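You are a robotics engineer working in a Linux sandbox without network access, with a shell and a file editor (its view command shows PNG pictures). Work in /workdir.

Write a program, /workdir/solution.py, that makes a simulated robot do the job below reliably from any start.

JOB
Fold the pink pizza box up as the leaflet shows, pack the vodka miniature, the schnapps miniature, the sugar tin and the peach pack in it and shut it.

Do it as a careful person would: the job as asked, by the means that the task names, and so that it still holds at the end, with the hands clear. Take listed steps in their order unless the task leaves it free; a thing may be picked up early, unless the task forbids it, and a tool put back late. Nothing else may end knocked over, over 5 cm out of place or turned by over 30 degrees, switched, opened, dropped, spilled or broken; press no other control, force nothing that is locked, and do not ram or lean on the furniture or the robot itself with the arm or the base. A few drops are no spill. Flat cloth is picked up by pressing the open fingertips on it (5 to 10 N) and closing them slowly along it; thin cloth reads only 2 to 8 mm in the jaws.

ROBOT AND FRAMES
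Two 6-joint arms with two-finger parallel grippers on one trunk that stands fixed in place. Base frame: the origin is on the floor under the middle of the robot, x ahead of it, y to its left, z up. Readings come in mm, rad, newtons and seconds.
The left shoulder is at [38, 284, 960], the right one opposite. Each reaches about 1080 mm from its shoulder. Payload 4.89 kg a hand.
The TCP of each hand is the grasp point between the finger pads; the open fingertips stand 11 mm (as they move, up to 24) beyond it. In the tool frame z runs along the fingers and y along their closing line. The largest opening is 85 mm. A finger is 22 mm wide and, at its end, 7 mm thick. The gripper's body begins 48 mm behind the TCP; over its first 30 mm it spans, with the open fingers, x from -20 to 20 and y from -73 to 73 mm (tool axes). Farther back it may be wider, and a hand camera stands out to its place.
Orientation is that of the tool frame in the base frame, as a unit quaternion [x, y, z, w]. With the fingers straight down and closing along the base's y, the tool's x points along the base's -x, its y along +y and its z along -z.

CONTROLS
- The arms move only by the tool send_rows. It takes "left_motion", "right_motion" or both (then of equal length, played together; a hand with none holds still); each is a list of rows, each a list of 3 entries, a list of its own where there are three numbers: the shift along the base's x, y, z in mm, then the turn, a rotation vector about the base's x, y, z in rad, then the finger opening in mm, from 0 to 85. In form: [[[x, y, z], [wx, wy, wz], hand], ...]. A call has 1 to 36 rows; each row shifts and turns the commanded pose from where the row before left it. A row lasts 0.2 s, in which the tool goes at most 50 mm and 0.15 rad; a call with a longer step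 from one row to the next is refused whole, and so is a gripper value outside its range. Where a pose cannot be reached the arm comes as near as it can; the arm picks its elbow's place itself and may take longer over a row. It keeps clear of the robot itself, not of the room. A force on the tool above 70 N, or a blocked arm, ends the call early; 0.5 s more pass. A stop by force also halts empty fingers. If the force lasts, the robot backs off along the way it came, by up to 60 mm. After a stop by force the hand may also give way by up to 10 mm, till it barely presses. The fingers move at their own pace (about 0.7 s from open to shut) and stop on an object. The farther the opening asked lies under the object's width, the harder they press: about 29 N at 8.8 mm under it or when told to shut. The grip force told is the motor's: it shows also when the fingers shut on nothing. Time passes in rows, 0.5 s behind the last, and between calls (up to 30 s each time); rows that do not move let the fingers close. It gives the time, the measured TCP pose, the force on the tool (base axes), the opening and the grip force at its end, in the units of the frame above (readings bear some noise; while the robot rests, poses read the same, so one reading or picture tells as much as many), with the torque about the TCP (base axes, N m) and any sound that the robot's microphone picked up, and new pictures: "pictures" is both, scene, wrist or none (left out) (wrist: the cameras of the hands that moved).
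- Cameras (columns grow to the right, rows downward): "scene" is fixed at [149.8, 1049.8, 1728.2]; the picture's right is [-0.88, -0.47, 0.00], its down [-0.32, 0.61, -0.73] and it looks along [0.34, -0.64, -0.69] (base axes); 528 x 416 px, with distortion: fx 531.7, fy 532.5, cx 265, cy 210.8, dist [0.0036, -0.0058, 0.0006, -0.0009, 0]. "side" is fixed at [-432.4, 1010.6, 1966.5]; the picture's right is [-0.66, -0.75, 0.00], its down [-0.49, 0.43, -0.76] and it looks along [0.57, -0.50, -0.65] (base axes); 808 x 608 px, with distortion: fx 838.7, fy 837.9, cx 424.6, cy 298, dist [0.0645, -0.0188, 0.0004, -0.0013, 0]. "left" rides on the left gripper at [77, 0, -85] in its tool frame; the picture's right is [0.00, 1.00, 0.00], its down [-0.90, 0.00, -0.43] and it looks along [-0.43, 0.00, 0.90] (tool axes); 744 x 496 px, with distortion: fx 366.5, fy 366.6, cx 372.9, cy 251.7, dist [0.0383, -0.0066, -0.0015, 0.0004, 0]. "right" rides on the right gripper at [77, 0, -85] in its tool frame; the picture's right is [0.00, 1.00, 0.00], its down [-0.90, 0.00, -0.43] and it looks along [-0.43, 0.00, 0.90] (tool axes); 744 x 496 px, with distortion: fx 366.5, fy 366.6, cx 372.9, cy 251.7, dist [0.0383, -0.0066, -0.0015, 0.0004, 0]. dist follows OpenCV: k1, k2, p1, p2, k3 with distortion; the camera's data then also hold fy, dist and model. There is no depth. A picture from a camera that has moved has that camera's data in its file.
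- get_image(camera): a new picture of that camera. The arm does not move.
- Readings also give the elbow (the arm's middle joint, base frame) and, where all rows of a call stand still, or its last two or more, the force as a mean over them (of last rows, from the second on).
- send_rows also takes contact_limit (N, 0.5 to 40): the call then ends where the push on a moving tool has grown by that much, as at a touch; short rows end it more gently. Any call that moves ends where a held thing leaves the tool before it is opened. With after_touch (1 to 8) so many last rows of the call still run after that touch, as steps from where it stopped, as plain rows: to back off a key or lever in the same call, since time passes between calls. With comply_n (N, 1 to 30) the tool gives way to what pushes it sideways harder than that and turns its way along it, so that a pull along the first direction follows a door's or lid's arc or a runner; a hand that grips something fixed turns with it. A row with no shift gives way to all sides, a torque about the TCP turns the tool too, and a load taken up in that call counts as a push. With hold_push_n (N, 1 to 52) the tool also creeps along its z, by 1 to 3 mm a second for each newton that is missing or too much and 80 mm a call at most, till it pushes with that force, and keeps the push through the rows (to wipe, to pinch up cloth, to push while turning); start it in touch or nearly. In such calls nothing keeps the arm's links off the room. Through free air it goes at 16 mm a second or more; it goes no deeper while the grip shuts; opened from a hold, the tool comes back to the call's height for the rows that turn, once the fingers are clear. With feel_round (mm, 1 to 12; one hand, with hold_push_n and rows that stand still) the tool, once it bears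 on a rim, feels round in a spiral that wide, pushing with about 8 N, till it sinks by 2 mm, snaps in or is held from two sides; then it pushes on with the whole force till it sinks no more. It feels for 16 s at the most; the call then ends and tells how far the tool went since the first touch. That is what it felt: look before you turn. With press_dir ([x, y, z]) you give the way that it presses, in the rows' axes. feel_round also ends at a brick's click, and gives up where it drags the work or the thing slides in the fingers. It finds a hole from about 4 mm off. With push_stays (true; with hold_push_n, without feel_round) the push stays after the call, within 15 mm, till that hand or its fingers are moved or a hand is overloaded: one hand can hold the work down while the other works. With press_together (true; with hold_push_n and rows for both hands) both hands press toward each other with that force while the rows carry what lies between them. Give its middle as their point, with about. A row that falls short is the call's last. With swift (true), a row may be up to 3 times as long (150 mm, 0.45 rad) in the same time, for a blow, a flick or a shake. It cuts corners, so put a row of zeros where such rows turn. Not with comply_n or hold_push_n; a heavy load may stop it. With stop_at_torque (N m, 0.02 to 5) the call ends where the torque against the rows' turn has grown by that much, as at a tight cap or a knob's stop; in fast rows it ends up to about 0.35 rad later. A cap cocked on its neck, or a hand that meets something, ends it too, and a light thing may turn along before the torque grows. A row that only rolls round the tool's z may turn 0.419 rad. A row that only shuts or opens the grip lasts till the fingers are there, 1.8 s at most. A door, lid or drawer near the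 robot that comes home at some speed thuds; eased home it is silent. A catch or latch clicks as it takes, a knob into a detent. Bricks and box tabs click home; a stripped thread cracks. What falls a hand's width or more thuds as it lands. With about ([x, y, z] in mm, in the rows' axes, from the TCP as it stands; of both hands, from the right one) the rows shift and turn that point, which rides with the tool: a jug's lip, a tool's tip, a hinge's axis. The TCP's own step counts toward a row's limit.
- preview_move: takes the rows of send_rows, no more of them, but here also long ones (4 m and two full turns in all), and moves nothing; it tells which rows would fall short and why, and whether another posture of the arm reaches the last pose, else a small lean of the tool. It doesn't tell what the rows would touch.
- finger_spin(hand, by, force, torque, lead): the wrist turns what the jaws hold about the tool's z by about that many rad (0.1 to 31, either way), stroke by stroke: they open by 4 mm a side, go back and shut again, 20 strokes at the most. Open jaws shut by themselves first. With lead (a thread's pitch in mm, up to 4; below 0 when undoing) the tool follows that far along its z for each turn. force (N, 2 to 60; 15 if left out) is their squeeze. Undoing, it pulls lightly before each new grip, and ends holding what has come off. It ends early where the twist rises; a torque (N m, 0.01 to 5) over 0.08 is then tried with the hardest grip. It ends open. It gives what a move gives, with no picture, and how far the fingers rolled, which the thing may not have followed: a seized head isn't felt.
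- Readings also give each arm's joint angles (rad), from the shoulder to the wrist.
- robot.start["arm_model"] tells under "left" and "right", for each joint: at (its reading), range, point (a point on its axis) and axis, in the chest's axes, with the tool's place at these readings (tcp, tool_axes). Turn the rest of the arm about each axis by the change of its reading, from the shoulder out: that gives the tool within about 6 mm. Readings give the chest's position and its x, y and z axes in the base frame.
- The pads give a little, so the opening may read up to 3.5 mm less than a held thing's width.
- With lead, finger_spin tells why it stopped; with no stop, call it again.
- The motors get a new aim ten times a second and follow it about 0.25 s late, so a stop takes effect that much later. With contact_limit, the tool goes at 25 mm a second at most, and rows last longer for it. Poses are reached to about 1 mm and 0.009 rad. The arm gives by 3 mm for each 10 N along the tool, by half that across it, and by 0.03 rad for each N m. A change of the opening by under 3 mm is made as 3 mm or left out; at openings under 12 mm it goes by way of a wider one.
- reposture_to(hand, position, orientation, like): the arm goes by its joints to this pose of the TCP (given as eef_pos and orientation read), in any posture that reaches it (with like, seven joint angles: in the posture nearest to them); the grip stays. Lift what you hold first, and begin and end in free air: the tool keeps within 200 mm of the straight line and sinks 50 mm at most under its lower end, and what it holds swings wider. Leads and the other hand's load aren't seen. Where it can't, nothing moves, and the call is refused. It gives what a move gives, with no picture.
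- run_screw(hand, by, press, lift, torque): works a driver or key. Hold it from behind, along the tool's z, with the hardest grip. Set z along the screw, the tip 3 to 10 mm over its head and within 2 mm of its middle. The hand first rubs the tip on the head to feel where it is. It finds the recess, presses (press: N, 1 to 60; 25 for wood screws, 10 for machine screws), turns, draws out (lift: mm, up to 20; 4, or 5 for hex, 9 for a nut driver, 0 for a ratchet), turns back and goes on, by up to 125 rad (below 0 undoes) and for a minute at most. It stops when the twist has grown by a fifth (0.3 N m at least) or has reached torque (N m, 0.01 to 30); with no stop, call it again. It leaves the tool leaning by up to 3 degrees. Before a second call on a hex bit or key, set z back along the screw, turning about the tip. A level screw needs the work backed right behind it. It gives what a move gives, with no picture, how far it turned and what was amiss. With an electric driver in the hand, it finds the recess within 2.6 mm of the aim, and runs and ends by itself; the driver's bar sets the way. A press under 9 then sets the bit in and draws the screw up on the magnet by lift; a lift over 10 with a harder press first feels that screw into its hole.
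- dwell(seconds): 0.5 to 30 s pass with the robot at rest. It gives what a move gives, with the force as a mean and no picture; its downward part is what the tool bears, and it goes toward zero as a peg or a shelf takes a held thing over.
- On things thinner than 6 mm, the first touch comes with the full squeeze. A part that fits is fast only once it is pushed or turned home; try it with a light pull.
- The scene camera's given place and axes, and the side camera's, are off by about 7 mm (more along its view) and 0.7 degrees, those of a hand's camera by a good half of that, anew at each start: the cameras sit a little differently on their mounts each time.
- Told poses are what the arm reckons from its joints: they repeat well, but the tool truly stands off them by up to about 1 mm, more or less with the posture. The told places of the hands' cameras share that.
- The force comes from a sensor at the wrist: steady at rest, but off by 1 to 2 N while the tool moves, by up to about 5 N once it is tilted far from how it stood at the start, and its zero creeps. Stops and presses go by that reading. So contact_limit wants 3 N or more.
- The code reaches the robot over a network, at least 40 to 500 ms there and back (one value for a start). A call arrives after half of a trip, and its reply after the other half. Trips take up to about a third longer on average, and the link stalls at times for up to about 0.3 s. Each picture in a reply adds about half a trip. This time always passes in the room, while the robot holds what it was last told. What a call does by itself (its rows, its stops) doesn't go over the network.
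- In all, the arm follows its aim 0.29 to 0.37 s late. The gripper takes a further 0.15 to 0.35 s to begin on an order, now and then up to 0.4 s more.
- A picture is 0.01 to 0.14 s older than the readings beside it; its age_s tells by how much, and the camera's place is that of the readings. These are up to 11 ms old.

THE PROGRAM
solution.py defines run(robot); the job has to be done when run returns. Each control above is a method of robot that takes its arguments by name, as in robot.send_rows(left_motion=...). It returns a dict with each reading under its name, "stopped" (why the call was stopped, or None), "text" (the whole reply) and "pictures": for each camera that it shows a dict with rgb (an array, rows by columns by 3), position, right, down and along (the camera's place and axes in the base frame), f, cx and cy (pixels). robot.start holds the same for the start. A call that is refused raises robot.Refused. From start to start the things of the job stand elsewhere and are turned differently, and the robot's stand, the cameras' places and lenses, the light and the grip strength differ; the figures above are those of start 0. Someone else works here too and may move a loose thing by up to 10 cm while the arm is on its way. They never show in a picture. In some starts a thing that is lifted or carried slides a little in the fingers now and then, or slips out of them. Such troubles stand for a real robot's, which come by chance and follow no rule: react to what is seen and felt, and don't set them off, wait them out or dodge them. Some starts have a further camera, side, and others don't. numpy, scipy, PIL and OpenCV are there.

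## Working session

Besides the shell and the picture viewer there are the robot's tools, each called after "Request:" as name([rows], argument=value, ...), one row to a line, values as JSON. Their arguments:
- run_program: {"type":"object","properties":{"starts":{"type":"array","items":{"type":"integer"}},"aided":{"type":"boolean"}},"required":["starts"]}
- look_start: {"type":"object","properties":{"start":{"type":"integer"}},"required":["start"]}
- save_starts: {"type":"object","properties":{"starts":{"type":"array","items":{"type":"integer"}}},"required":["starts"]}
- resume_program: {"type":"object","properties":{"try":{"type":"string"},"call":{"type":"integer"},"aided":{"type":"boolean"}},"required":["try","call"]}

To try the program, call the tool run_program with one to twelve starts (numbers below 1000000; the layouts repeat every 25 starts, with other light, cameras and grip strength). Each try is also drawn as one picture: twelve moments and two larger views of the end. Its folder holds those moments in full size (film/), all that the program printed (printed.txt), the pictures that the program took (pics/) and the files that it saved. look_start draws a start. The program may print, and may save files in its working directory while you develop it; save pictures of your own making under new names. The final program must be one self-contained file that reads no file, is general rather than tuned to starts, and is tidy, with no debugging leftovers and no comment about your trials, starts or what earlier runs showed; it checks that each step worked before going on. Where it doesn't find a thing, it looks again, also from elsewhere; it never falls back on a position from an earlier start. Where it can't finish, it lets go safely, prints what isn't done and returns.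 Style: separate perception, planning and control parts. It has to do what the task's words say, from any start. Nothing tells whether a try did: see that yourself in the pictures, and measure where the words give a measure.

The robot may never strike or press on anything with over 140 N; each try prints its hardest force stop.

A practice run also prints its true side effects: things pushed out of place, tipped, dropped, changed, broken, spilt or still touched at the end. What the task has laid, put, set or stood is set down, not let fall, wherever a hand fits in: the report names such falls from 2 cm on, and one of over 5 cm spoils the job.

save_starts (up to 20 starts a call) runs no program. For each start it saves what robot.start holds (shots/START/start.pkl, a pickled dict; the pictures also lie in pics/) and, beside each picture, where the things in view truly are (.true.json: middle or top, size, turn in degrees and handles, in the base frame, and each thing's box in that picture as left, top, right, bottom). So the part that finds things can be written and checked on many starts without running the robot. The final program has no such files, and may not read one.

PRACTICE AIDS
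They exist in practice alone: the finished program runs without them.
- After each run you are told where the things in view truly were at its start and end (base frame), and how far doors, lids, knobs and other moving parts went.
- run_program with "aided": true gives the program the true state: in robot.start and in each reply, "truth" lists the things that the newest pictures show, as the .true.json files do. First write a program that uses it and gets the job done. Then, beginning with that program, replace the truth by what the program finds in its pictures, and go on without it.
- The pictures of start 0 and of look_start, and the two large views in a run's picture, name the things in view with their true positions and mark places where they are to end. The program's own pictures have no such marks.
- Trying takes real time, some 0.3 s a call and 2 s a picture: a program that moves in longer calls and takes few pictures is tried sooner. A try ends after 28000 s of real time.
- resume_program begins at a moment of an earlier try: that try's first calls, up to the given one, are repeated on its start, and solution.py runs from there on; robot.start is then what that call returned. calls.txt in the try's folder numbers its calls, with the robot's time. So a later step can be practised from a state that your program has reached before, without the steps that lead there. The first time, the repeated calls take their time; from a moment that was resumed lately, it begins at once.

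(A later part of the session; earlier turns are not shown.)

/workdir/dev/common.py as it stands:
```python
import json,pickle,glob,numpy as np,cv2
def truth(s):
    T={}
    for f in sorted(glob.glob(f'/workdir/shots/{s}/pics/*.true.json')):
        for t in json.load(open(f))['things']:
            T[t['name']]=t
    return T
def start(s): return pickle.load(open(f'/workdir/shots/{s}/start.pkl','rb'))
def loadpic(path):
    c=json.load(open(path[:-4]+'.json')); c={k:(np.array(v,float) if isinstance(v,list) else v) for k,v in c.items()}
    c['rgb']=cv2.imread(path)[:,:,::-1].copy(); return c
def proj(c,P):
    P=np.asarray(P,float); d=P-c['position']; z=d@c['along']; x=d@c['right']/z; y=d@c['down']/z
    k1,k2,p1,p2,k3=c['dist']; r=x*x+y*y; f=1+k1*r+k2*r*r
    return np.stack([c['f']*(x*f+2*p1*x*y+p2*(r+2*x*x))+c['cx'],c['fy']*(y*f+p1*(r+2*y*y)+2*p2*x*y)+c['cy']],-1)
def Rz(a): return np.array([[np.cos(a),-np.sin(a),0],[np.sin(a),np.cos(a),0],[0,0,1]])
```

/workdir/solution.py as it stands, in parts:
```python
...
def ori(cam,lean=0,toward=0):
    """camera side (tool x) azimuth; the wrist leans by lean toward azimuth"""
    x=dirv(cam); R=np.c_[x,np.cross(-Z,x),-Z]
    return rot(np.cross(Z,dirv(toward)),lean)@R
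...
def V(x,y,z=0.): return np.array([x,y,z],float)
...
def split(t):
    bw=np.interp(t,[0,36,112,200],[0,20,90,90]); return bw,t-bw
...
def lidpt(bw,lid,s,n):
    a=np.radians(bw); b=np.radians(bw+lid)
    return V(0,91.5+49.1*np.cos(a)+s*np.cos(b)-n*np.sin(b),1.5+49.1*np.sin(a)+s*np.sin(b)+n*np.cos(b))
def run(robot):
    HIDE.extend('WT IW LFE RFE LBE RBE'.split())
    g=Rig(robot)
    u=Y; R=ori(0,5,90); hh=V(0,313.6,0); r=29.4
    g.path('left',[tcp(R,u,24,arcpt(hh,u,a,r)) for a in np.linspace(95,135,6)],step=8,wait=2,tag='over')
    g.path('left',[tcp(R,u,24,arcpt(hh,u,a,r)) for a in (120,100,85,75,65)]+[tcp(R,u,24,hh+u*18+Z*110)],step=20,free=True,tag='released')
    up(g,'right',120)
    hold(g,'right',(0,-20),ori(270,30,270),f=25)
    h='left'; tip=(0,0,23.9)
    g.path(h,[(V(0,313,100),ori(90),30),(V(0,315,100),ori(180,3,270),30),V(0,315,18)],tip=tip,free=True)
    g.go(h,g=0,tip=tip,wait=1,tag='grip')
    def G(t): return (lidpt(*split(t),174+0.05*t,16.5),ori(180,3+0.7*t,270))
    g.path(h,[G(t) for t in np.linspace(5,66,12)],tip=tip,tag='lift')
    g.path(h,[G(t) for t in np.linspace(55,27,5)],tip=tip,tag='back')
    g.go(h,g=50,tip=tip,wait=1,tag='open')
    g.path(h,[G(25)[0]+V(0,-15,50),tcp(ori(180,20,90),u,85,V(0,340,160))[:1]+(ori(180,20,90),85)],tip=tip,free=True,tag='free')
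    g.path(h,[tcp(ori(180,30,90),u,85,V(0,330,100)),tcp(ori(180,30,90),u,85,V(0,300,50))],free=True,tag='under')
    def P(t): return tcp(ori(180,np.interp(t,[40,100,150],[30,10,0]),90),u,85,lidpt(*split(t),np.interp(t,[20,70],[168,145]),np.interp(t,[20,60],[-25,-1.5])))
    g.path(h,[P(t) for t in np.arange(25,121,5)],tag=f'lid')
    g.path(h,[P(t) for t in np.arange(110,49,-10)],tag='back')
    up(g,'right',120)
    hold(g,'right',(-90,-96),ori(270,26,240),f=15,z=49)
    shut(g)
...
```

```bash
cd /workdir; head -22 runs/031_start0/printed.txt | cut -c1-230
```

```text
1 t=419.4 over L [ -0.1 284.1  48.8] e[-0.1  0.1  0.7] g24.3/1.1 FL [-0.7  2.4  2.6] FR [-2.5  1.1 40.2] box [-0. -0.  2.] 0 t0 LS=90.4 RS=90.0 LW=94.2 RW=96.7 FL=131.8
2 t=422.1 released L [  0.4 321.1 134.8] e[ 0.2 -0.4  0. ] g23.7/0.0 FL [-0.8 -0.3 -0.3] FR [-2.3  1.1 40. ] box [-0. -0.  2.] 0 t0 LS=90.4 RS=90.0 LW=94.2 RW=96.7 FL=67.6
3 t=423.4 up R [ -4.  175.   97.1] e[-0.4 -0.1 -0. ] g0.0/23.2 FL [-0.1 -0.6  0. ] FR [-0.3  1.1 -1.6] box [-0. -0.  2.] 0 t0 LS=90.4 RS=90.0 LW=94.2 RW=96.7 FL=67.5
6 t=429.5 hold R [ -1.1 -20.    8.7] e[-0.8 -0.1 12.5] g0.0/18.8 FL [ 0.2 -1.1  0.7] FR [-8.5  4.2 24.8] box [-0. -0.  1.] 0 t0 LS=90.4 RS=90.0 FW=89.5 LW=94.2? RW=96.7? FL=67.5
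7 t=431.0 hold R [ -1.1 -20.1   8.7] e[ 1.5 -0.8 12.6] g0.0/19.2 FL [-0.  -1.   0.5] FR [-3.7  3.6 25.1] box [-0. -0.  1.] 0 t0 LS=90.4 RS=90.0 FW=89.5 LW=94.2? RW=96.7? FL=67.5
9 t=439.0 grip L [  0.5 322.5  24.4] e[-0.   1.8  1.7] g3.3/24.9 FL [-1.2 27.4 23.3] FR [ -1.4 -10.5  24.1] box [  1. -22.   1.] 0 t0 LS=90.4 RS=90.0 FW=89.5 LID=-0.7 LW=94.2? RW=96.7? FL=37.5
   TEXT ['stopped in row 4 (left hand): the held thing left the tool; the commanded pose is now the measured one']
10 t=440.3 lift! L [ -0.6 294.1  78.5] e[0. 0. 0.] g0.0/23.7 FL [-1.2 -0.1 -0.3] FR [-2.4 -8.8 25.1] box [  1. -21.   1.] 0 t0 LS=90.4 RS=90.0 FW=89.5 LID=-0.6 LW=94.2? RW=96.7? FL=65.3
11 t=442.6 back L [  0.1 287.2 108.8] e[ 0.1 -0.4  0.3] g0.0/23.0 FL [-0.6 -0.2  0.4] FR [-0.1 -8.5 24.4] box [  1. -21.   1.] 0 t0 LS=90.4 RS=90.0 FW=89.5 LID=-0.6? LW=94.2? RW=96.7? FL=65.3
12 t=444.3 open L [  0.3 287.5 108.6] e[ 0.3 -0.1  0.1] g50.1/0.0 FL [-0.8 -0.1  0.5] FR [ 0.4 -7.4 24.2] box [  1. -21.   1.] 0 t0 LS=90.4 RS=90.0 FW=89.5 LID=-0.6? LW=94.2? RW=96.7? FL=65.3
13 t=446.6 free L [  0.1 303.6 184.3] e[ 0.1 -0.1 -0.1] g85.2/0.0 FL [-0.4 -0.8 -0.1] FR [ 0.5 -7.1 24.1] box [  1. -21.   1.] 0 t0 LS=90.4 RS=90.0 FW=89.5 LID=-0.6? LW=94.2? RW=96.7? FL=65.3?
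14 t=448.0 under L [ -0.1 268.5  80.3] e[-0.1 -0.  -0.1] g85.2/0.0 FL [ 0.1 -1.1  0.9] FR [-2.1 -5.  24.8] box [  1. -21.   1.] 0 t0 LS=90.4 RS=90.0 FW=89.5 LW=94.2 RW=96.7? FL=65.3
15 t=452.7 lid L [ -0.6 -20.8 192.1] e[-0.6  0.1  0.2] g85.2/0.1 FL [-0.1 -0.3  0.6] FR [-1.7 -4.7 25. ] box [  1. -20.   1.] 0 t0 LS=90.4 RS=90.0 FW=89.5 LW=94.2? RW=96.7? FL=65.3?
16 t=455.0 back L [  0.  204.4 170.7] e[0.  0.1 0.6] g85.2/0.0 FL [ 0.5 -1.3  0.7] FR [-1.6 -5.4 24.4] box [  1. -20.   1.] 0 t0 LS=90.4 RS=90.0 FW=89.5 LW=94.2? RW=96.7? FL=65.3?
17 t=456.5 up R [ -3.3 -18.8 118.3] e[-0.6  0.3 -0. ] g0.0/23.5 FL [-0.2 -1.2  0.7] FR [-0.4  1.8 -1.8] box [  1. -20.   1.] 0 t0 LS=90.4 RS=90.0 FW=89.5 LW=94.2? RW=96.7? FL=65.3?
20 t=461.5 hold R [-89.8 -96.5  50.6] e[ 0.2 -0.5  7.2] g0.0/18.6 FL [ 0.5 -1.6  0.7] FR [-1.5  2.5 14.4] box [0. 0. 2.] 0 t0 LS=90.4 RS=90.0? FW=89.5 LW=94.2 RW=96.7 FL=65.3
21 t=463.0 hold R [-89.9 -96.5  50.7] e[ 0.6 -0.7  7.1] g0.0/18.9 FL [ 0.6 -1.5  0.3] FR [-2.5  0.8 14.3] box [0. 0. 2.] 0 t0 LS=90.4 RS=90.0? FW=89.5 LW=94.2 RW=96.7 FL=65.3
22 t=466.9 lid120 L [ 30.2 -15.4 176.5] e[ 0.2 -0.4  0.2] g85.2/0.1 FL [-0.1 -0.3  0.8] FR [-2.   1.1 14.4] box [0. 0. 2.] 0 t0 LS=90.4 RS=90.0 FW=89.5 LW=94.2? RW=96.7? FL=65.3?
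23 t=469.2 lid140 L [ 29.8 -44.3 135.9] e[-0.2  0.2  0.9] g85.2/0.0 FL [-0.6 -0.1  0.3] FR [-2.1  0.8 14.6] box [0. 0. 2.] 0 t0 LS=90.4 RS=90.0 FW=89.5 LW=94.2? RW=96.7? FL=65.3?
24 t=471.1 lid155 L [ 30.1 -62.1 105.5] e[0.1 0.1 0.5] g85.2/0.1 FL [-0.4  0.1  1. ] FR [-2.2  0.6 14.8] box [0. 0. 2.] 0 t0 LS=90.4 RS=90.0 FW=89.5 LW=94.2? RW=96.7? FL=65.3?
25 t=472.2 lid160 L [ 29.7 -66.1  95.6] e[-0.3  0.3  0.4] g85.2/0.1 FL [-0.6 -0.1  0.2] FR [-2.   0.7 14.4] box [0. 0. 2.] 0 t0 LS=90.4 RS=90.0 FW=89.5 LW=94.2? RW=96.7? FL=65.3?
26 t=475.1 tuck L [ 30.3 -51.8 107.7] e[0.3 0.3 0.9] g50.4/0.0 FL [-0.  -1.   0.5] FR [-1.9  0.6 14.5] box [0. 0. 2.] 0 t0 LS=90.4 RS=90.0 FW=89.5 LW=94.2? RW=96.7? FL=65.3?
```

```bash
cd /workdir; python3 - <<'E'
s=open('solution.py').read()
a=s.index("    u=Y; R=ori(0,5,90); hh"); b=s.index("    h='left'; tip=(0,0,23.9)")
s=s[:a]+"    u=Y\n"+s[b:]
s=s.replace("(V(0,315,100),ori(180,3,270),30),V(0,315,18)]","(V(0,322,100),ori(180,10,90),56),V(0,319,18)]")
s=s.replace("lidpt(*split(t),174+0.05*t,16.5),ori(180,3+0.7*t,270)","lidpt(*split(t),177+0.03*t,16.5),ori(180,-10+0.75*t,270)")
open('solution.py','w').write(s)
E
```

```text
(no output)
```

Request:
resume_program(try="runs/031_start0", call=184, aided=true)

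```text
start 0: the program ran to its end; ended at 540 s after 37 calls; force stops 0; side effects: kit box front is still touched; kit box roll is still touched; picture: runs/032_start0/film.png
truly, at the start (base frame, mm): pink pizza box middle [626.0, 184.0, 741.0], turned 46.0 degrees; vodka miniature middle [709.0, -117.0, 750.0], turned 136.0 degrees; pink pizza box inside top [625.0, 185.0, 743.0], turned 46.0 degrees; schnapps miniature middle [769.0, -263.0, 750.0], turned 128.0 degrees; sugar tin middle [922.0, -61.0, 750.0], turned -158.0 degrees; peach pack middle [816.0, -144.0, 750.0], turned 95.0 degrees; pink pizza box front wall middle [709.0, 102.0, 741.0], turned to -0.0 degrees (shut 90.0, open 0.0); pink pizza box right side middle [715.0, 274.0, 741.0], turned to 0.0 degrees (shut 90.0, open 0.0); pink pizza box wall top middle [729.0, 83.0, 741.0], turned to -0.0 degrees (shut 90.0, open 0.0); pink pizza box right front ear middle [798.0, 191.0, 741.0], turned to -0.0 degrees (shut 90.0, open 0.0); pink pizza box inner wall middle [749.0, 64.0, 741.0], turned to 0.0 degrees (shut 90.0, open 0.0); pink pizza box back wall middle [543.0, 265.0, 741.0], turned to -0.0 degrees (shut 90.0, open 0.0); pink pizza box left side middle [538.0, 94.0, 741.0], turned to 0.0 degrees (shut 90.0, open 0.0); pink pizza box right back ear middle [632.0, 355.0, 741.0], turned to 0.0 degrees (shut 90.0, open 0.0); pink pizza box left front ear middle [622.0, 12.0, 741.0], turned to -0.0 degrees (shut 90.0, open 0.0); leaflet middle [906.0, 353.0, 873.0], turned -60.0 degrees
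truly, at the end (base frame, mm): pink pizza box middle [628.0, 185.0, 742.0], turned 45.0 degrees; vodka miniature middle [709.0, -117.0, 750.0], turned 136.0 degrees; pink pizza box inside top [627.0, 186.0, 743.0], turned 45.0 degrees; sugar tin middle [922.0, -61.0, 750.0], turned -158.0 degrees; peach pack middle [816.0, -144.0, 750.0], turned 95.0 degrees; pink pizza box wall top middle [691.0, 122.0, 791.0], turned to 80.6 degrees (shut 90.0, open 0.0); pink pizza box front wall middle [693.0, 120.0, 766.0], turned to 89.5 degrees (shut 90.0, open 0.0); pink pizza box inner wall middle [688.0, 125.0, 768.0], turned to 98.5 degrees (shut 90.0, open 0.0); pink pizza box lid flap middle [685.0, 128.0, 764.0], turned to 85.2 degrees (shut 90.0, open 0.0); pink pizza box left side middle [556.0, 114.0, 766.0], turned to 90.1 degrees (shut 90.0, open 0.0); pink pizza box left lid wing middle [557.0, 121.0, 768.0], turned to 93.6 degrees (shut 90.0, open 0.0); pink pizza box lid middle [623.0, 190.0, 787.0], turned to 94.6 degrees (shut 90.0, open 0.0); pink pizza box right lid wing middle [693.0, 255.0, 768.0], turned to 95.9 degrees (shut 90.0, open 0.0); pink pizza box right side middle [701.0, 256.0, 766.0], turned to 89.6 degrees (shut 90.0, open 0.0); pink pizza box back wall middle [563.0, 251.0, 766.0], turned to 87.6 degrees (shut 90.0, open 0.0); pink pizza box right back ear middle [619.0, 300.0, 766.0], turned to 89.4 degrees (shut 90.0, open 0.0)
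truly, parts that move: pink pizza box front wall turns from 90 (shut) to 0 (open) degrees: -0 at the start, -0 to 89.5 on the way, 89.5 at the end; pink pizza box right side turns from 90 (shut) to 0 (open) degrees: 0 at the start, 0 to 90 on the way, 89.6 at the end; pink pizza box wall top turns from 90 (shut) to 0 (open) degrees: -0 at the start, -0 to 80.6 on the way, 80.6 at the end; pink pizza box right front ear turns from 90 (shut) to 0 (open) degrees: -0 at the start, -0 to -0 on the way, -0 at the end; pink pizza box inner wall turns from 90 (shut) to 0 (open) degrees: 0 at the start, 0 to 98.5 on the way, 98.5 at the end; pink pizza box back wall turns from 90 (shut) to 0 (open) degrees: -0 at the start, -0.1 to 90.5 on the way, 87.6 at the end; pink pizza box left side turns from 90 (shut) to 0 (open) degrees: 0 at the start, 0 to 90.4 on the way, 90.1 at the end; pink pizza box right back ear turns from 90 (shut) to 0 (open) degrees: 0 at the start, 0 to 90 on the way, 89.4 at the end
 L [ 30.1 -57.4  88.7] e[ 0.1 -0.2  0.3] g50.7/2.7 FL [-1.5 -1.1  1.8] FR [-1.3  0.6 16.3] box [-0. -0.  1.] 0 t0 LS=90.1 RS=89.2 FW=89.5 BW=86.5 LID=83.0 LW=93.6 RW=95.9 FL=97.2
23 t=480.9 open L [ 30.3 -71.5  75. ] e[0.3 0.6 0.2] g85.2/0.0 FL [-0.2  0.8  0.9] FR [-1.2  0.8 16.1] box [-0. -0.  2.] 0 t0 LS=90.1 RS=89.2 FW=89.5 BW=86.6 LID=83.0 LW=93.6 RW=95.9 FL=91.3
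24 t=482.2 lid174 L [ 30.3 -73.3  66.9] e[0.3 0.2 0.5] g85.2/0.0 FL [-0.4  0.4  1.9] FR [-1.1  0.6 15.9] box [-0. -0.  2.] 0 t0 LS=90.1 RS=89.1 FW=89.5 BW=86.9 LID=86.6 LW=93.6 RW=95.9 FL=90.7
25 t=483.6 lid178 L [ 30.2 -74.   58.1] e[0.2 0.1 0.2] g85.2/0.0 FL [0.1 0.1 1.4] FR [-1.3  0.6 16.1] box [-0. -0.  2.] 0 t0 LS=90.1 RS=89.1 FW=89.5 BW=87.3 LID=90.4 LW=93.6 RW=95.9 FL=88.8
26 t=484.7 lid180 L [ 30.8 -74.   54.1] e[0.8 0.3 0.5] g85.2/0.0 FL [-1.1  0.1  1.5] FR [-1.   0.7 16. ] box [-0. -0.  2.] 0 t0 LS=90.1 RS=89.2 FW=89.5 BW=87.4 LID=92.1 LW=93.6 RW=95.9 FL=87.5
27 t=486.7 lid182 L [ 29.4 -73.6  49.8] e[-0.6  0.6  0.5] g85.2/0.1 FL [ 0.1 -0.4  1.6] FR [-1.1  0.8 16. ] box [-0. -0.  2.] 0 t0 LS=90.1 RS=89.5 FW=89.5 BW=87.6 LID=94.1 LW=93.6 RW=95.9 FL=85.7
28 t=487.8 lid184 L [ 29.5 -73.6  47.9] e[-0.5  0.5  2.8] g85.2/0.3 FL [ 0.4 -0.6  7.5] FR [-0.9  0.6 15.6] box [-0. -0.  1.] 0 t0 LS=90.1 RS=89.6 FW=89.5 BW=87.6 LID=94.6 LW=93.6 RW=95.9 FL=85.2
29 t=490.3 dwell FL [ 0.4 -0.7  7.7] FR [-0.7  0.7 15.8] box [-0. -0.  1.] 0 t0 LS=90.1 RS=89.6 FW=89.5 BW=87.6 LID=94.6 LW=93.6 RW=95.9 FL=85.2
30 t=491.8 ease L [ 29.3 -73.   57.6] e[-0.7  1.1 -0.3] g85.2/0.0 FL [-0.8 -0.1 -0.4] FR [-1.1  0.8 15.9] box [-0. -0.  2.] 0 t0 LS=90.1 RS=89.6 FW=89.5 BW=87.6 LID=94.6 LW=93.6 RW=95.9 FL=85.2
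31 t=493.1 ease L [ 29.3 -71.   74.2] e[-0.7  1.2 -0.6] g85.2/0.0 FL [-0.6 -0.8 -0.1] FR [-1.2  0.5 15.6] box [-0. -0.  2.] 0 t0 LS=90.1 RS=89.6 FW=89.5 BW=87.6 LID=94.6 LW=93.6 RW=95.9 FL=85.2
32 t=494.6 ease L [ 29.6 -59.3 200. ] e[-0.4  0.7  0. ] g85.2/0.1 FL [-0.6 -0.5 -0.2] FR [ 2.3  1.4 15.2] box [-0. -0.  2.] 0 t0 LS=90.1 RS=89.6 FW=89.5 BW=87.6 LID=94.6 LW=93.6 RW=95.9 FL=85.2
33 t=498.2 dwell FL [-0.7 -0.6  0. ] FR [ 1.6  2.1 15.3] box [-0. -0.  2.] 0 t0 LS=90.1 RS=89.6 FW=89.5 BW=87.6 LID=94.6 LW=93.6 RW=95.9 FL=85.2
34 t=508.8 dwell FL [-0.9 -0.6  0.1] FR [ 1.3  1.3 15.5] box [-0. -0.  2.] 0 t0 LS=90.1 RS=89.6 FW=89.5 BW=87.6 LID=94.6 LW=93.6 RW=95.9 FL=85.2
35 t=539.3 dwell FL [-0.8 -0.6  0.4] FR [-1.2  0.8 16.1] box [-0. -0.  2.] 0 t0 LS=90.1 RS=89.6 FW=89.5 BW=87.6 LID=94.6 LW=93.6 RW=95.9 FL=85.2
```

```bash
cd /workdir; head -24 runs/032_start0/printed.txt | cut -c1-230
```

```text
2 t=439.0 grip L [  0.1 317.4  19.1] e[ 0.3 -1.7  0.8] g3.3/23.8 FL [-0.5 -7.8  0.8] FR [-3.5  3.7 24.9] box [-0. -0.  1.] 0 t0 LS=90.4 RS=90.0 LW=94.2 RW=96.7 FL=78.3
3 t=442.1 lift L [ -0.3 183.9 210. ] e[-0.3  1.6  2. ] g2.7/23.8 FL [-0.6  3.9  3.7] FR [-3.1  4.4 24.5] box [-0. -0.  1.] 0 t0 LS=90.2 RS=89.3 BW=49.4 LID=16.0 LW=94.2 RW=96.7 FL=64.9
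4 t=444.0 back L [  0.6 290.4 110.4] e[0.6 0.6 0.7] g2.7/24.1 FL [2.3 0.6 0.6] FR [-2.9  2.5 24.7] box [-0. -0.  1.] 0 t0 LS=90.2 RS=89.3 BW=19.9 LID=5.3 LW=94.2 RW=96.7 FL=75.1
5 t=445.9 open L [ -0.3 290.9 110.1] e[-0.3  1.   0.5] g50.4/0.0 FL [-0.4  0.1  0.1] FR [-2.5  3.1 24.2] box [-0. -0.  1.] 0 t0 LS=90.2 RS=89.3 BW=14.0 LID=2.6 LW=94.2 RW=96.7 FL=67.7
6 t=447.8 free L [  0.  303.8 184.8] e[0.  0.1 0.2] g85.2/0.0 FL [ 0.3 -0.7  0.7] FR [-2.7  2.7 24.2] box [-0. -0.  1.] 0 t0 LS=90.2 RS=89.3 BW=14.0 LID=2.6 LW=94.2 RW=96.7 FL=67.7
7 t=449.2 under L [ -0.4 269.2  80.6] e[-0.3  0.5  0.1] g85.2/0.0 FL [ 0.5 -0.2  1.7] FR [-3.   3.5 24.8] box [-0. -0.  1.] 0 t0 LS=90.2 RS=89.3 BW=14.0 LID=2.6 LW=94.2 RW=96.7 FL=67.7
8 t=453.9 lid L [  0.1 -20.8 192.8] e[0.1 0.1 0.9] g85.2/0.2 FL [0.5 0.9 0.6] FR [-2.3  3.2 24.6] box [-0. -0.  1.] 0 t0 LS=90.1 RS=89.2 BW=90.5 LID=28.7 LW=94.2 RW=96.7 FL=67.6
9 t=456.2 back L [ -0.4 204.5 170.8] e[-0.4  0.2  0.7] g85.2/0.1 FL [ 0.2 -0.8  1. ] FR [-0.6  2.6 24.2] box [ 1. -1.  1.] 0 t0 LS=90.1 RS=89.2 BW=38.2 LID=9.8 LW=94.2 RW=96.7 FL=67.6
10 t=457.5 up R [ -3.2 -19.  106.9] e[-0.5 -0.5 -0.1] g0.0/23.2 FL [ 0.6 -0.8  1.1] FR [ 0.   1.6 -1.7] box [ 1. -1.  1.] 0 t0 LS=90.1 RS=89.2 BW=38.1 LID=9.7 LW=94.2 RW=96.7 FL=67.6
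13 t=462.2 hold R [-89.8 -97.   49.8] e[ 0.3 -0.9  8.1] g0.0/19.0 FL [ 0.8 -1.3 -0.1] FR [-2.1  0.6 16.1] box [-0. -0.  2.] 0 t0 LS=90.1 RS=89.2 BW=38.1 LID=9.7 LW=94.2 RW=96.7 FL=67.6
14 t=463.7 hold R [-89.8 -97.1  49.9] e[ 0.9 -0.6  7.1] g0.0/23.4 FL [ 0.9 -1.6 -0.2] FR [-0.4  2.4 14.1] box [-0. -0.  2.] 0 t0 LS=90.1 RS=89.2 BW=38.1 LID=9.7 LW=94.2 RW=96.7 FL=67.6
15 t=467.4 lid120 L [ 29.9 -14.7 177. ] e[-0.1  0.2  0.7] g85.2/0.2 FL [0.8 0.6 1.4] FR [ 0.   3.1 14. ] box [ 1. -1.  2.] -1 t0 LS=90.1 RS=89.2 BW=90.5 LID=28.2 LW=94.2 RW=96.7 FL=67.6
16 t=469.7 lid140 L [ 30.4 -44.4 135.4] e[0.4 0.1 0.4] g85.2/0.8 FL [-1.3  0.8  1.1] FR [-0.5  1.9 14.2] box [ 1. -1.  2.] -1 t0 LS=90.1 RS=89.2 BW=90.5 LID=48.3 LW=94.2 RW=96.7 FL=67.6
17 t=471.6 lid155 L [ 30.1 -62.3 105.5] e[ 0.1 -0.1  0.5] g85.2/0.5 FL [-0.4  0.7  1.7] FR [-1.1  0.4 14.2] box [ 1. -2.  2.] -1 t0 LS=90.1 RS=89.2 BW=90.5 LID=63.4 LW=94.2 RW=96.7 FL=67.6
18 t=472.6 lid160 L [ 30.1 -66.1  95.6] e[0.1 0.2 0.4] g85.2/0.4 FL [-0.8  0.5  0.9] FR [-1.5  0.5 14.3] box [ 1. -2.  2.] -1 t0 LS=90.1 RS=89.2 BW=90.5 LID=68.5 LW=94.2 RW=96.7 FL=67.6
   TEXT ['stopped in row 11 (left hand): the held thing left the tool; the commanded pose is now the measured one']
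19 t=475.2 tuck! L [ 30.1 -53.3 107.7] e[0. 0. 0.] g50.4/1.1 FL [-1.6 -2.3  1.1] FR [-1.7  0.8 16.1] box [ 1. -1.  1.] -1 t0 LS=90.1 RS=89.2 FW=89.5 BW=85.4 LID=75.3 LW=94.2 RW=96.7 FL=102.3
20 t=476.4 lid164 L [ 30.  -54.6 101.6] e[-0.  -0.4  0.8] g50.7/1.9 FL [-0.6 -2.7  2.8] FR [-1.3  0.8 16.1] box [ 1. -1.  1.] 0 t0 LS=90.1 RS=89.2 FW=89.5 BW=85.8 LID=77.7 LW=93.8 RW=96.3 FL=100.9
21 t=477.5 lid167 L [ 30.4 -55.8  95.3] e[ 0.4 -0.   0.7] g50.7/2.1 FL [-0.5 -2.9  2.1] FR [-1.3  0.8 16.4] box [ 1. -1.  1.] 0 t0 LS=90.1 RS=89.2 FW=89.5 BW=86.2 LID=80.3 LW=93.6 RW=96.0 FL=99.8
22 t=478.6 lid170 L [ 30.1 -57.4  88.7] e[ 0.1 -0.2  0.3] g50.7/2.7 FL [-1.5 -1.1  1.8] FR [-1.3  0.6 16.3] box [-0. -0.  1.] 0 t0 LS=90.1 RS=89.2 FW=89.5 BW=86.5 LID=83.0 LW=93.6 RW=95.9 FL=97.2
23 t=480.9 open L [ 30.3 -71.5  75. ] e[0.3 0.6 0.2] g85.2/0.0 FL [-0.2  0.8  0.9] FR [-1.2  0.8 16.1] box [-0. -0.  2.] 0 t0 LS=90.1 RS=89.2 FW=89.5 BW=86.6 LID=83.0 LW=93.6 RW=95.9 FL=91.3
24 t=482.2 lid174 L [ 30.3 -73.3  66.9] e[0.3 0.2 0.5] g85.2/0.0 FL [-0.4  0.4  1.9] FR [-1.1  0.6 15.9] box [-0. -0.  2.] 0 t0 LS=90.1 RS=89.1 FW=89.5 BW=86.9 LID=86.6 LW=93.6 RW=95.9 FL=90.7
25 t=483.6 lid178 L [ 30.2 -74.   58.1] e[0.2 0.1 0.2] g85.2/0.0 FL [0.1 0.1 1.4] FR [-1.3  0.6 16.1] box [-0. -0.  2.] 0 t0 LS=90.1 RS=89.1 FW=89.5 BW=87.3 LID=90.4 LW=93.6 RW=95.9 FL=88.8
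26 t=484.7 lid180 L [ 30.8 -74.   54.1] e[0.8 0.3 0.5] g85.2/0.0 FL [-1.1  0.1  1.5] FR [-1.   0.7 16. ] box [-0. -0.  2.] 0 t0 LS=90.1 RS=89.2 FW=89.5 BW=87.4 LID=92.1 LW=93.6 RW=95.9 FL=87.5
```

```bash
cd /workdir/dev; cat reach.py; python3 - <<'E'
from common import *
np.set_printoptions(precision=3,suppress=True,linewidth=200)
s=start(0); print(s.keys()); 
for h in ('left','right'):
    print(h)
    for k,v in s['arm_model'][h].items(): print(' ',k,v)
print({k:v for k,v in s['arm_model'].items() if k not in('left','right')})
for i in range(25):
    T=truth(i); b=T['pink pizza box']; c=np.array(b['centre']); B=Rz(np.radians(b['yaw'])); s=start(i)
    f=lambda p:((np.array(p)-c)@B)[:2].round().astype(int)
    print(i,c[:2],b['yaw'],'L',f([60,420,0]),'R',f([60,-420,0]),' '.join(f"{n[:3]}{f(T[n]['centre'])}{int((T[n]['yaw']-b['yaw'])%180)}" for n in('vodka miniature','schnapps miniature','sugar tin','peach pack') if n in T), 'leaf',(f(T['leaflet']['centre']),T['leaflet']['yaw']-b['yaw']) if 'leaflet' in T else None, 'side' in s['pictures'])
E
```

```text
from common import *
np.set_printoptions(precision=0,suppress=True,linewidth=200)
for s in range(25):
    T=truth(s); b=T['pink pizza box']; c=np.array(b['centre']); B=Rz(np.radians(b['yaw']))
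    def d(p,h): return np.linalg.norm((c+B@np.array([*p,0]))[:2]-[60,420*h])
    lf=T.get('leaflet',dict(yaw=0,centre=[0,9999,0])); LB=Rz(np.radians(lf['yaw'])); 
    def dl(p):
        q=(c+B@np.array([*p,0])-lf['centre'])@LB; return abs(q[1])-96.5, q[0]
    print(s,c[:2],b['yaw'],'R:',np.array([d(p,-1) for p in[(-55,0),(0,-195),(0,-88),(0,155),(-60,200),(-138,200),(0,300)]]),'L:',np.array([d(p,1) for p in[(150,0),(125,-135),(138,200),(-138,200),(0,354),(0,-88)]]),'leaf',np.array([dl(p) for p in[(148,-148),(150,0),(138,200),(138,290)]]).ravel())
dict_keys(['stopped', 'text', 'time_s', 'left_eef_pos', 'left_orientation', 'left_force', 'left_ft_torque', 'left_grip_width', 'left_finger_force', 'left_joint angles', 'left_elbow', 'right_eef_pos', 'right_orientation', 'right_force', 'right_ft_torque', 'right_grip_width', 'right_finger_force', 'right_joint angles', 'right_elbow', 'chest position', 'chest axes', 'pictures', 'arm_model'])
left
  at [0.16214, 0.39567, 0.0, 1.41756, 1.81357, 1.57062, 0.16284]
  range [[-2.96706, 2.96706], [-1.65806, 1.95477], [0.0, 0.0], [0.03491, 2.86234], [-1.15192, 4.76475], [-2.96706, 2.96706], [-3.05433, 3.05433]]
  point [[60.0, 420.0, 0.0], [37.7, 283.8, 0.0], [37.7, 283.8, 0.0], [220.6, 386.7, 392.2], [596.1, 325.2, 298.0], [575.6, 199.9, 298.0], [674.3, 183.7, 198.1]]
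  axis [[0.0, 0.0, -1.0], [0.1614, 0.9869, 0.0], [0.0, 0.0, 0.0], [0.1614, 0.9869, 0.0], [-0.1614, -0.9869, 0.0], [0.9869, -0.1614, 0.0003], [-0.0003, 0.0003, 1.0]]
  slides [False, False, False, False, False, False, False]
  tcp [674.4, 183.7, 56.0]
  tool_axes [[-1.0, -0.0008, -0.0003], [-0.0008, 1.0, -0.0003], [0.0003, -0.0003, -1.0]]
right
  at [0.1021, 0.05358, 0.0, 1.76174, 1.81479, 1.57027, 0.10367]
  range [[-2.96706, 2.96706], [-1.65806, 1.95477], [0.0, 0.0], [0.03491, 2.86234], [-1.15192, 4.76475], [-2.96706, 2.96706], [-3.05433, 3.05433]]
  point [[60.0, -420.0, 0.0], [45.9, -282.7, 0.0], [45.9, -282.7, 0.0], [81.9, -410.7, 424.4], [460.3, -372.0, 329.5], [447.3, -245.6, 329.5], [546.8, -235.4, 229.4]]
  axis [[0.0, 0.0, 1.0], [-0.1019, 0.9948, 0.0], [0.0, 0.0, 0.0], [-0.1019, 0.9948, 0.0], [0.1019, -0.9948, 0.0], [-0.9948, -0.1019, 0.0005], [-0.0005, 0.0004, -1.0]]
  slides [False, False, False, False, False, False, False]
  tcp [546.7, -235.3, 87.4]
  tool_axes [[-1.0, 0.0016, 0.0005], [0.0016, 1.0, 0.0004], [-0.0005, 0.0004, -1.0]]
{}
0 [626. 184.] 46.0 L [-223  571] R [-828  -12] vod[-159 -269]90 sch[-222 -413]82 sug[  29 -383]156 pea[-104 -365]49 leaf (array([316, -84]), -106.0) True
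1 [648. 249.] 32.0 L [-408  457] R [-853 -256] vod[ -64 -431]167 sch[-148 -361]59 sug[   9 -314]107 pea[ 170 -380]111 leaf None True
2 [730. 126.] 23.0 L [-502  532] R [-830 -241] vod[ 154 -224]106 sch[-100 -337]12 sug[  96 -417]152 pea[  21 -330]164 leaf None True
3 [616. 260.] 14.0 L [-501  290] R [-704 -525] vod[  16 -257]96 sch[   0 -366]13 sug[ 213 -151]83 pea[ 166 -235]167 leaf (array([283, 201]), -74.0) True
4 [688. 213.] 34.0 L [-405  523] R [-875 -174] vod[-198 -250]78 sch[ -37 -305]170 sug[ 164 -248]84 pea[  13 -402]47 leaf (array([315,  77]), -94.0) True
5 [694. 212.] 42.0 L [-332  579] R [-894  -45] vod[ -97 -299]51 sch[-235 -284]164 sug[-189 -445]177 pea[  28 -367]77 leaf None True
6 [567. 277.] 52.0 L [-199  488] R [-861  -30] vod[ -71 -256]83 sch[-190 -291]166 sug[  21 -418]56 pea[-291 -399]4 leaf (array([335, -70]), -110.0) True
7 [685. 221.] 49.0 L [-260  602] R [-894   51] vod[-313 -408]97 sch[-257 -282]97 sug[-240 -125]63 pea[-176 -381]75 leaf None True
8 [633. 249.] 34.0 L [-379  462] R [-849 -234] vod[-205 -193]2 sch[ -44 -361]135 sug[-200 -396]157 pea[  76 -433]178 leaf None True
9 [624. 286.] 17.0 L [-500  293] R [-746 -510] vod[ -92 -257]122 sch[ 158 -265]76 sug[ 113 -337]29 pea[ 237 -446]33 leaf (array([307, 101]), -75.0) True
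10 [694.  90.] 58.0 L [-56 713] R [-768  267] vod[   9 -302]12 sch[-304 -238]27 sug[-250 -159]106 pea[-107 -327]89 leaf None True
11 [732. 119.] 15.0 L [-571  465] R [-789 -347] vod[ -21 -275]106 sch[ -18 -431]22 sug[-122 -235]29 pea[ 142 -323]128 leaf None True
12 [634. 282.] 14.0 L [-524  273] R [-727 -542] vod[ -28 -453]91 sch[ 100 -270]136 sug[ 206 -205]163 pea[ 198 -455]9 leaf None True
13 [748. 147.] 43.0 L [-317  669] R [-890   55] vod[ -70 -502]69 sch[ -28 -328]143 sug[-127 -280]122 pea[  35 -454]140 leaf (array([293, -55]), -102.0) True
14 [767. 103.] 49.0 L [-225  742] R [-859  190] vod[-243  -99]38 sch[-200 -288]15 sug[-103 -249]18 pea[  -8 -342]28 leaf None True
15 [659. 201.] 47.0 L [-248  587] R [-863   15] vod[-161 -234]89 sch[ -86 -344]92 sug[-235 -435]78 pea[ 106 -373]76 leaf None True
16 [696. 216.] 46.0 L [-295  599] R [-899   16] vod[-243 -146]111 sch[-299 -293]154 sug[  14 -264]21 pea[-248 -370]138 leaf (array([289,   0]), -105.0) True
17 [681. 159.] 50.0 L [-199  643] R [-843  104] vod[-185 -215]97 sch[ -59 -336]33 sug[  31 -316]172 pea[-274 -281]40 leaf None True
18 [774. 200.] 18.0 L [-611  430] R [-871 -369] vod[ -40 -278]113 sch[  41 -347]176 sug[ 156 -220]9 pea[ 131 -362]150 leaf None True
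19 [671. 263.] 36.0 L [-402  486] R [-896 -193] vod[-165 -239]147 sch[-122 -375]127 sug[ 101 -312]109 pea[  14 -391]121 leaf None True
20 [789. 142.] 45.0 L [-319  712] R [-913  118] vod[-144 -252]67 sch[-246 -342]133 sug[  40 -275]102 pea[ -63 -378]78 leaf None True
21 [706. 195.] 52.0 L [-220  648] R [-882  130] vod[-238 -159]83 sch[-297 -325]166 sug[-107 -273]60 pea[ -68 -452]32 leaf (array([287, -64]), -110.0) True
22 [743. 137.] 57.0 L [-135  727] R [-839  269] vod[-193 -189]174 sch[-294 -340]35 sug[   6 -277]37 pea[-106 -348]34 leaf None True
23 [748. 101.] 51.0 L [-185  735] R [-838  207] vod[-129 -254]145 sch[-253 -304]63 sug[  26 -303]164 pea[ -65 -360]11 leaf None True
24 [563. 278.] 41.0 L [-286  437] R [-838 -197] vod[-159 -237]65 sch[-144 -403]173 sug[ 142 -269]93 pea[  64 -352]169 leaf (array([336, -39]), -98.0) True
```

```bash
cd /workdir/dev; python3 - <<'E'
from common import *
rows=[]
for i in (1,7,12,18,22):
    s=start(i); print(i,s['left_eef_pos'],s['left_orientation'],s['right_eef_pos'],s['pictures']['scene']['position'],s['pictures']['scene']['rgb'].shape,s['pictures']['left']['rgb'].shape,s['pictures']['left']['f'],s['pictures']['scene']['f'])
    rows.append(np.hstack([cv2.resize(s['pictures'][k]['rgb'][:,:,::-1],(w,320),interpolation=cv2.INTER_AREA) for k,w in(('scene',406),('left',480),('right',480))]))
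cv2.imwrite('m.png',np.vstack(rows))
for i in range(25):
    s=start(i); print(i,s['left_eef_pos'],s['right_eef_pos'],np.round(s['pictures']['scene']['position']),s['pictures']['scene']['rgb'].shape,s['pictures']['left']['rgb'].shape,s['pictures']['left']['f'],s['pictures']['scene']['f'],s['chest position'])
E
```

```text
1 [577.7, 226.1, 1078.7] [0.0, 1.0, 0.0, 0.0] [539.3, -153.8, 1048.9] [  96.   664.7 1535.5] (416, 528, 3) (496, 744, 3) 366.5 482.9
7 [628.8, 226.7, 987.9] [0.0, 1.0, 0.0, 0.0] [503.0, -248.1, 1071.0] [ 818.   671.1 1692.6] (416, 528, 3) (496, 744, 3) 366.5 399.4
12 [589.5, 314.8, 1071.5] [-0.001, 1.0, 0.0, 0.0] [635.9, -130.7, 1018.7] [ 693.9  846.3 1671.9] (416, 528, 3) (496, 744, 3) 366.5 372.0
18 [585.0, 251.1, 1043.1] [0.0, 1.0, 0.0, 0.0] [575.0, -203.5, 1059.4] [  95.1  578.1 1415.2] (416, 528, 3) (496, 744, 3) 366.5 559.3
22 [567.4, 215.4, 1039.6] [0.0, 1.0, 0.0, 0.001] [670.6, -337.1, 1071.8] [ 126.9  669.4 1387.1] (416, 528, 3) (496, 744, 3) 366.5 416.0
0 [674.1, 183.8, 1016.0] [546.6, -235.3, 1047.3] [ 150. 1050. 1728.] (416, 528, 3) (496, 744, 3) 366.5 531.7 [0.1, -0.0, 960.0]
1 [577.7, 226.1, 1078.7] [539.3, -153.8, 1048.9] [  96.  665. 1536.] (416, 528, 3) (496, 744, 3) 366.5 482.9 [-0.1, 0.1, 960.1]
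2 [526.3, 192.4, 1017.1] [609.0, -288.1, 1043.4] [ 592.  770. 1551.] (416, 528, 3) (496, 744, 3) 366.5 376.7 [0.1, -0.1, 960.1]
3 [701.1, 397.2, 1027.5] [594.8, -128.2, 1062.9] [ 771.  762. 1684.] (416, 528, 3) (496, 744, 3) 366.5 394.2 [-0.1, 0.2, 960.0]
4 [686.6, 414.4, 1010.0] [630.5, -177.0, 1078.8] [  41.  640. 1421.] (416, 528, 3) (496, 744, 3) 366.5 514.2 [0.0, 0.0, 960.1]
5 [695.9, 260.2, 1023.5] [527.0, -190.2, 1063.7] [  91.  735. 1405.] (416, 528, 3) (496, 744, 3) 366.5 388.1 [0.1, 0.0, 960.0]
6 [621.2, 342.4, 1036.3] [634.4, -122.9, 1049.2] [  10.  825. 1446.] (416, 528, 3) (496, 744, 3) 366.5 386.9 [0.1, 0.1, 960.0]
7 [628.8, 226.7, 987.9] [503.0, -248.1, 1071.0] [ 818.  671. 1693.] (416, 528, 3) (496, 744, 3) 366.5 399.4 [0.0, 0.0, 960.1]
8 [567.6, 349.5, 1053.9] [536.2, -163.4, 997.2] [ -31.  695. 1377.] (416, 528, 3) (496, 744, 3) 366.5 401.7 [-0.0, -0.0, 960.2]
9 [577.2, 394.6, 1079.3] [580.0, -174.4, 1068.2] [ 652.  966. 1575.] (416, 528, 3) (496, 744, 3) 366.5 393.6 [0.0, -0.0, 960.0]
10 [529.3, 184.8, 976.3] [560.9, -250.9, 1005.8] [  46.  573. 1404.] (416, 528, 3) (496, 744, 3) 366.5 535.7 [0.0, 0.2, 960.0]
11 [637.6, 160.5, 991.7] [580.4, -258.0, 1014.1] [ 578.  697. 1628.] (416, 528, 3) (496, 744, 3) 366.5 349.4 [0.1, -0.1, 960.0]
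12 [589.5, 314.8, 1071.5] [635.9, -130.7, 1018.7] [ 694.  846. 1672.] (416, 528, 3) (496, 744, 3) 366.5 372.0 [0.0, 0.2, 960.1]
13 [691.0, 263.9, 1008.5] [593.7, -337.8, 986.6] [ 691.  886. 1470.] (416, 528, 3) (496, 744, 3) 366.5 462.2 [-0.1, -0.0, 960.0]
14 [541.5, 145.6, 993.9] [484.3, -280.9, 1070.2] [ 889.  581. 1688.] (416, 528, 3) (496, 744, 3) 366.5 385.3 [0.1, 0.0, 959.9]
15 [655.5, 313.1, 1068.3] [625.4, -173.0, 1058.2] [ 166.  773. 1474.] (416, 528, 3) (496, 744, 3) 366.5 457.8 [0.1, 0.2, 960.0]
16 [619.8, 277.6, 1026.4] [541.1, -145.8, 1075.0] [ 756.  776. 1619.] (416, 528, 3) (496, 744, 3) 366.5 410.3 [0.1, -0.2, 960.0]
17 [567.8, 235.6, 1059.3] [607.4, -232.4, 1037.3] [-216.  779. 1629.] (416, 528, 3) (496, 744, 3) 366.5 559.3 [-0.2, -0.2, 959.9]
18 [585.0, 251.1, 1043.1] [575.0, -203.5, 1059.4] [  95.  578. 1415.] (416, 528, 3) (496, 744, 3) 366.5 559.3 [-0.0, -0.2, 960.0]
19 [620.1, 306.0, 973.4] [557.6, -210.2, 1049.5] [1239.   48. 1701.] (416, 528, 3) (496, 744, 3) 366.5 483.9 [-0.0, -0.1, 960.1]
20 [633.0, 243.2, 1029.7] [654.2, -302.3, 1028.3] [ 549.  856. 1417.] (416, 528, 3) (496, 744, 3) 366.5 398.4 [-0.1, -0.0, 960.0]
21 [617.4, 291.3, 1047.0] [643.0, -305.3, 992.0] [  92.  699. 1436.] (416, 528, 3) (496, 744, 3) 366.5 470.8 [-0.3, -0.1, 960.1]
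22 [567.4, 215.4, 1039.6] [670.6, -337.1, 1071.8] [ 127.  669. 1387.] (416, 528, 3) (496, 744, 3) 366.5 416.0 [0.1, 0.1, 960.0]
23 [550.5, 246.0, 1077.0] [679.7, -342.1, 1067.2] [ 683.  651. 1643.] (416, 528, 3) (496, 744, 3) 366.5 404.3 [-0.0, 0.1, 959.9]
24 [689.7, 416.7, 1037.5] [539.1, -154.6, 1021.8] [ 108.  968. 1909.] (416, 528, 3) (496, 744, 3) 366.5 482.1 [0.1, 0.0, 959.8]
```

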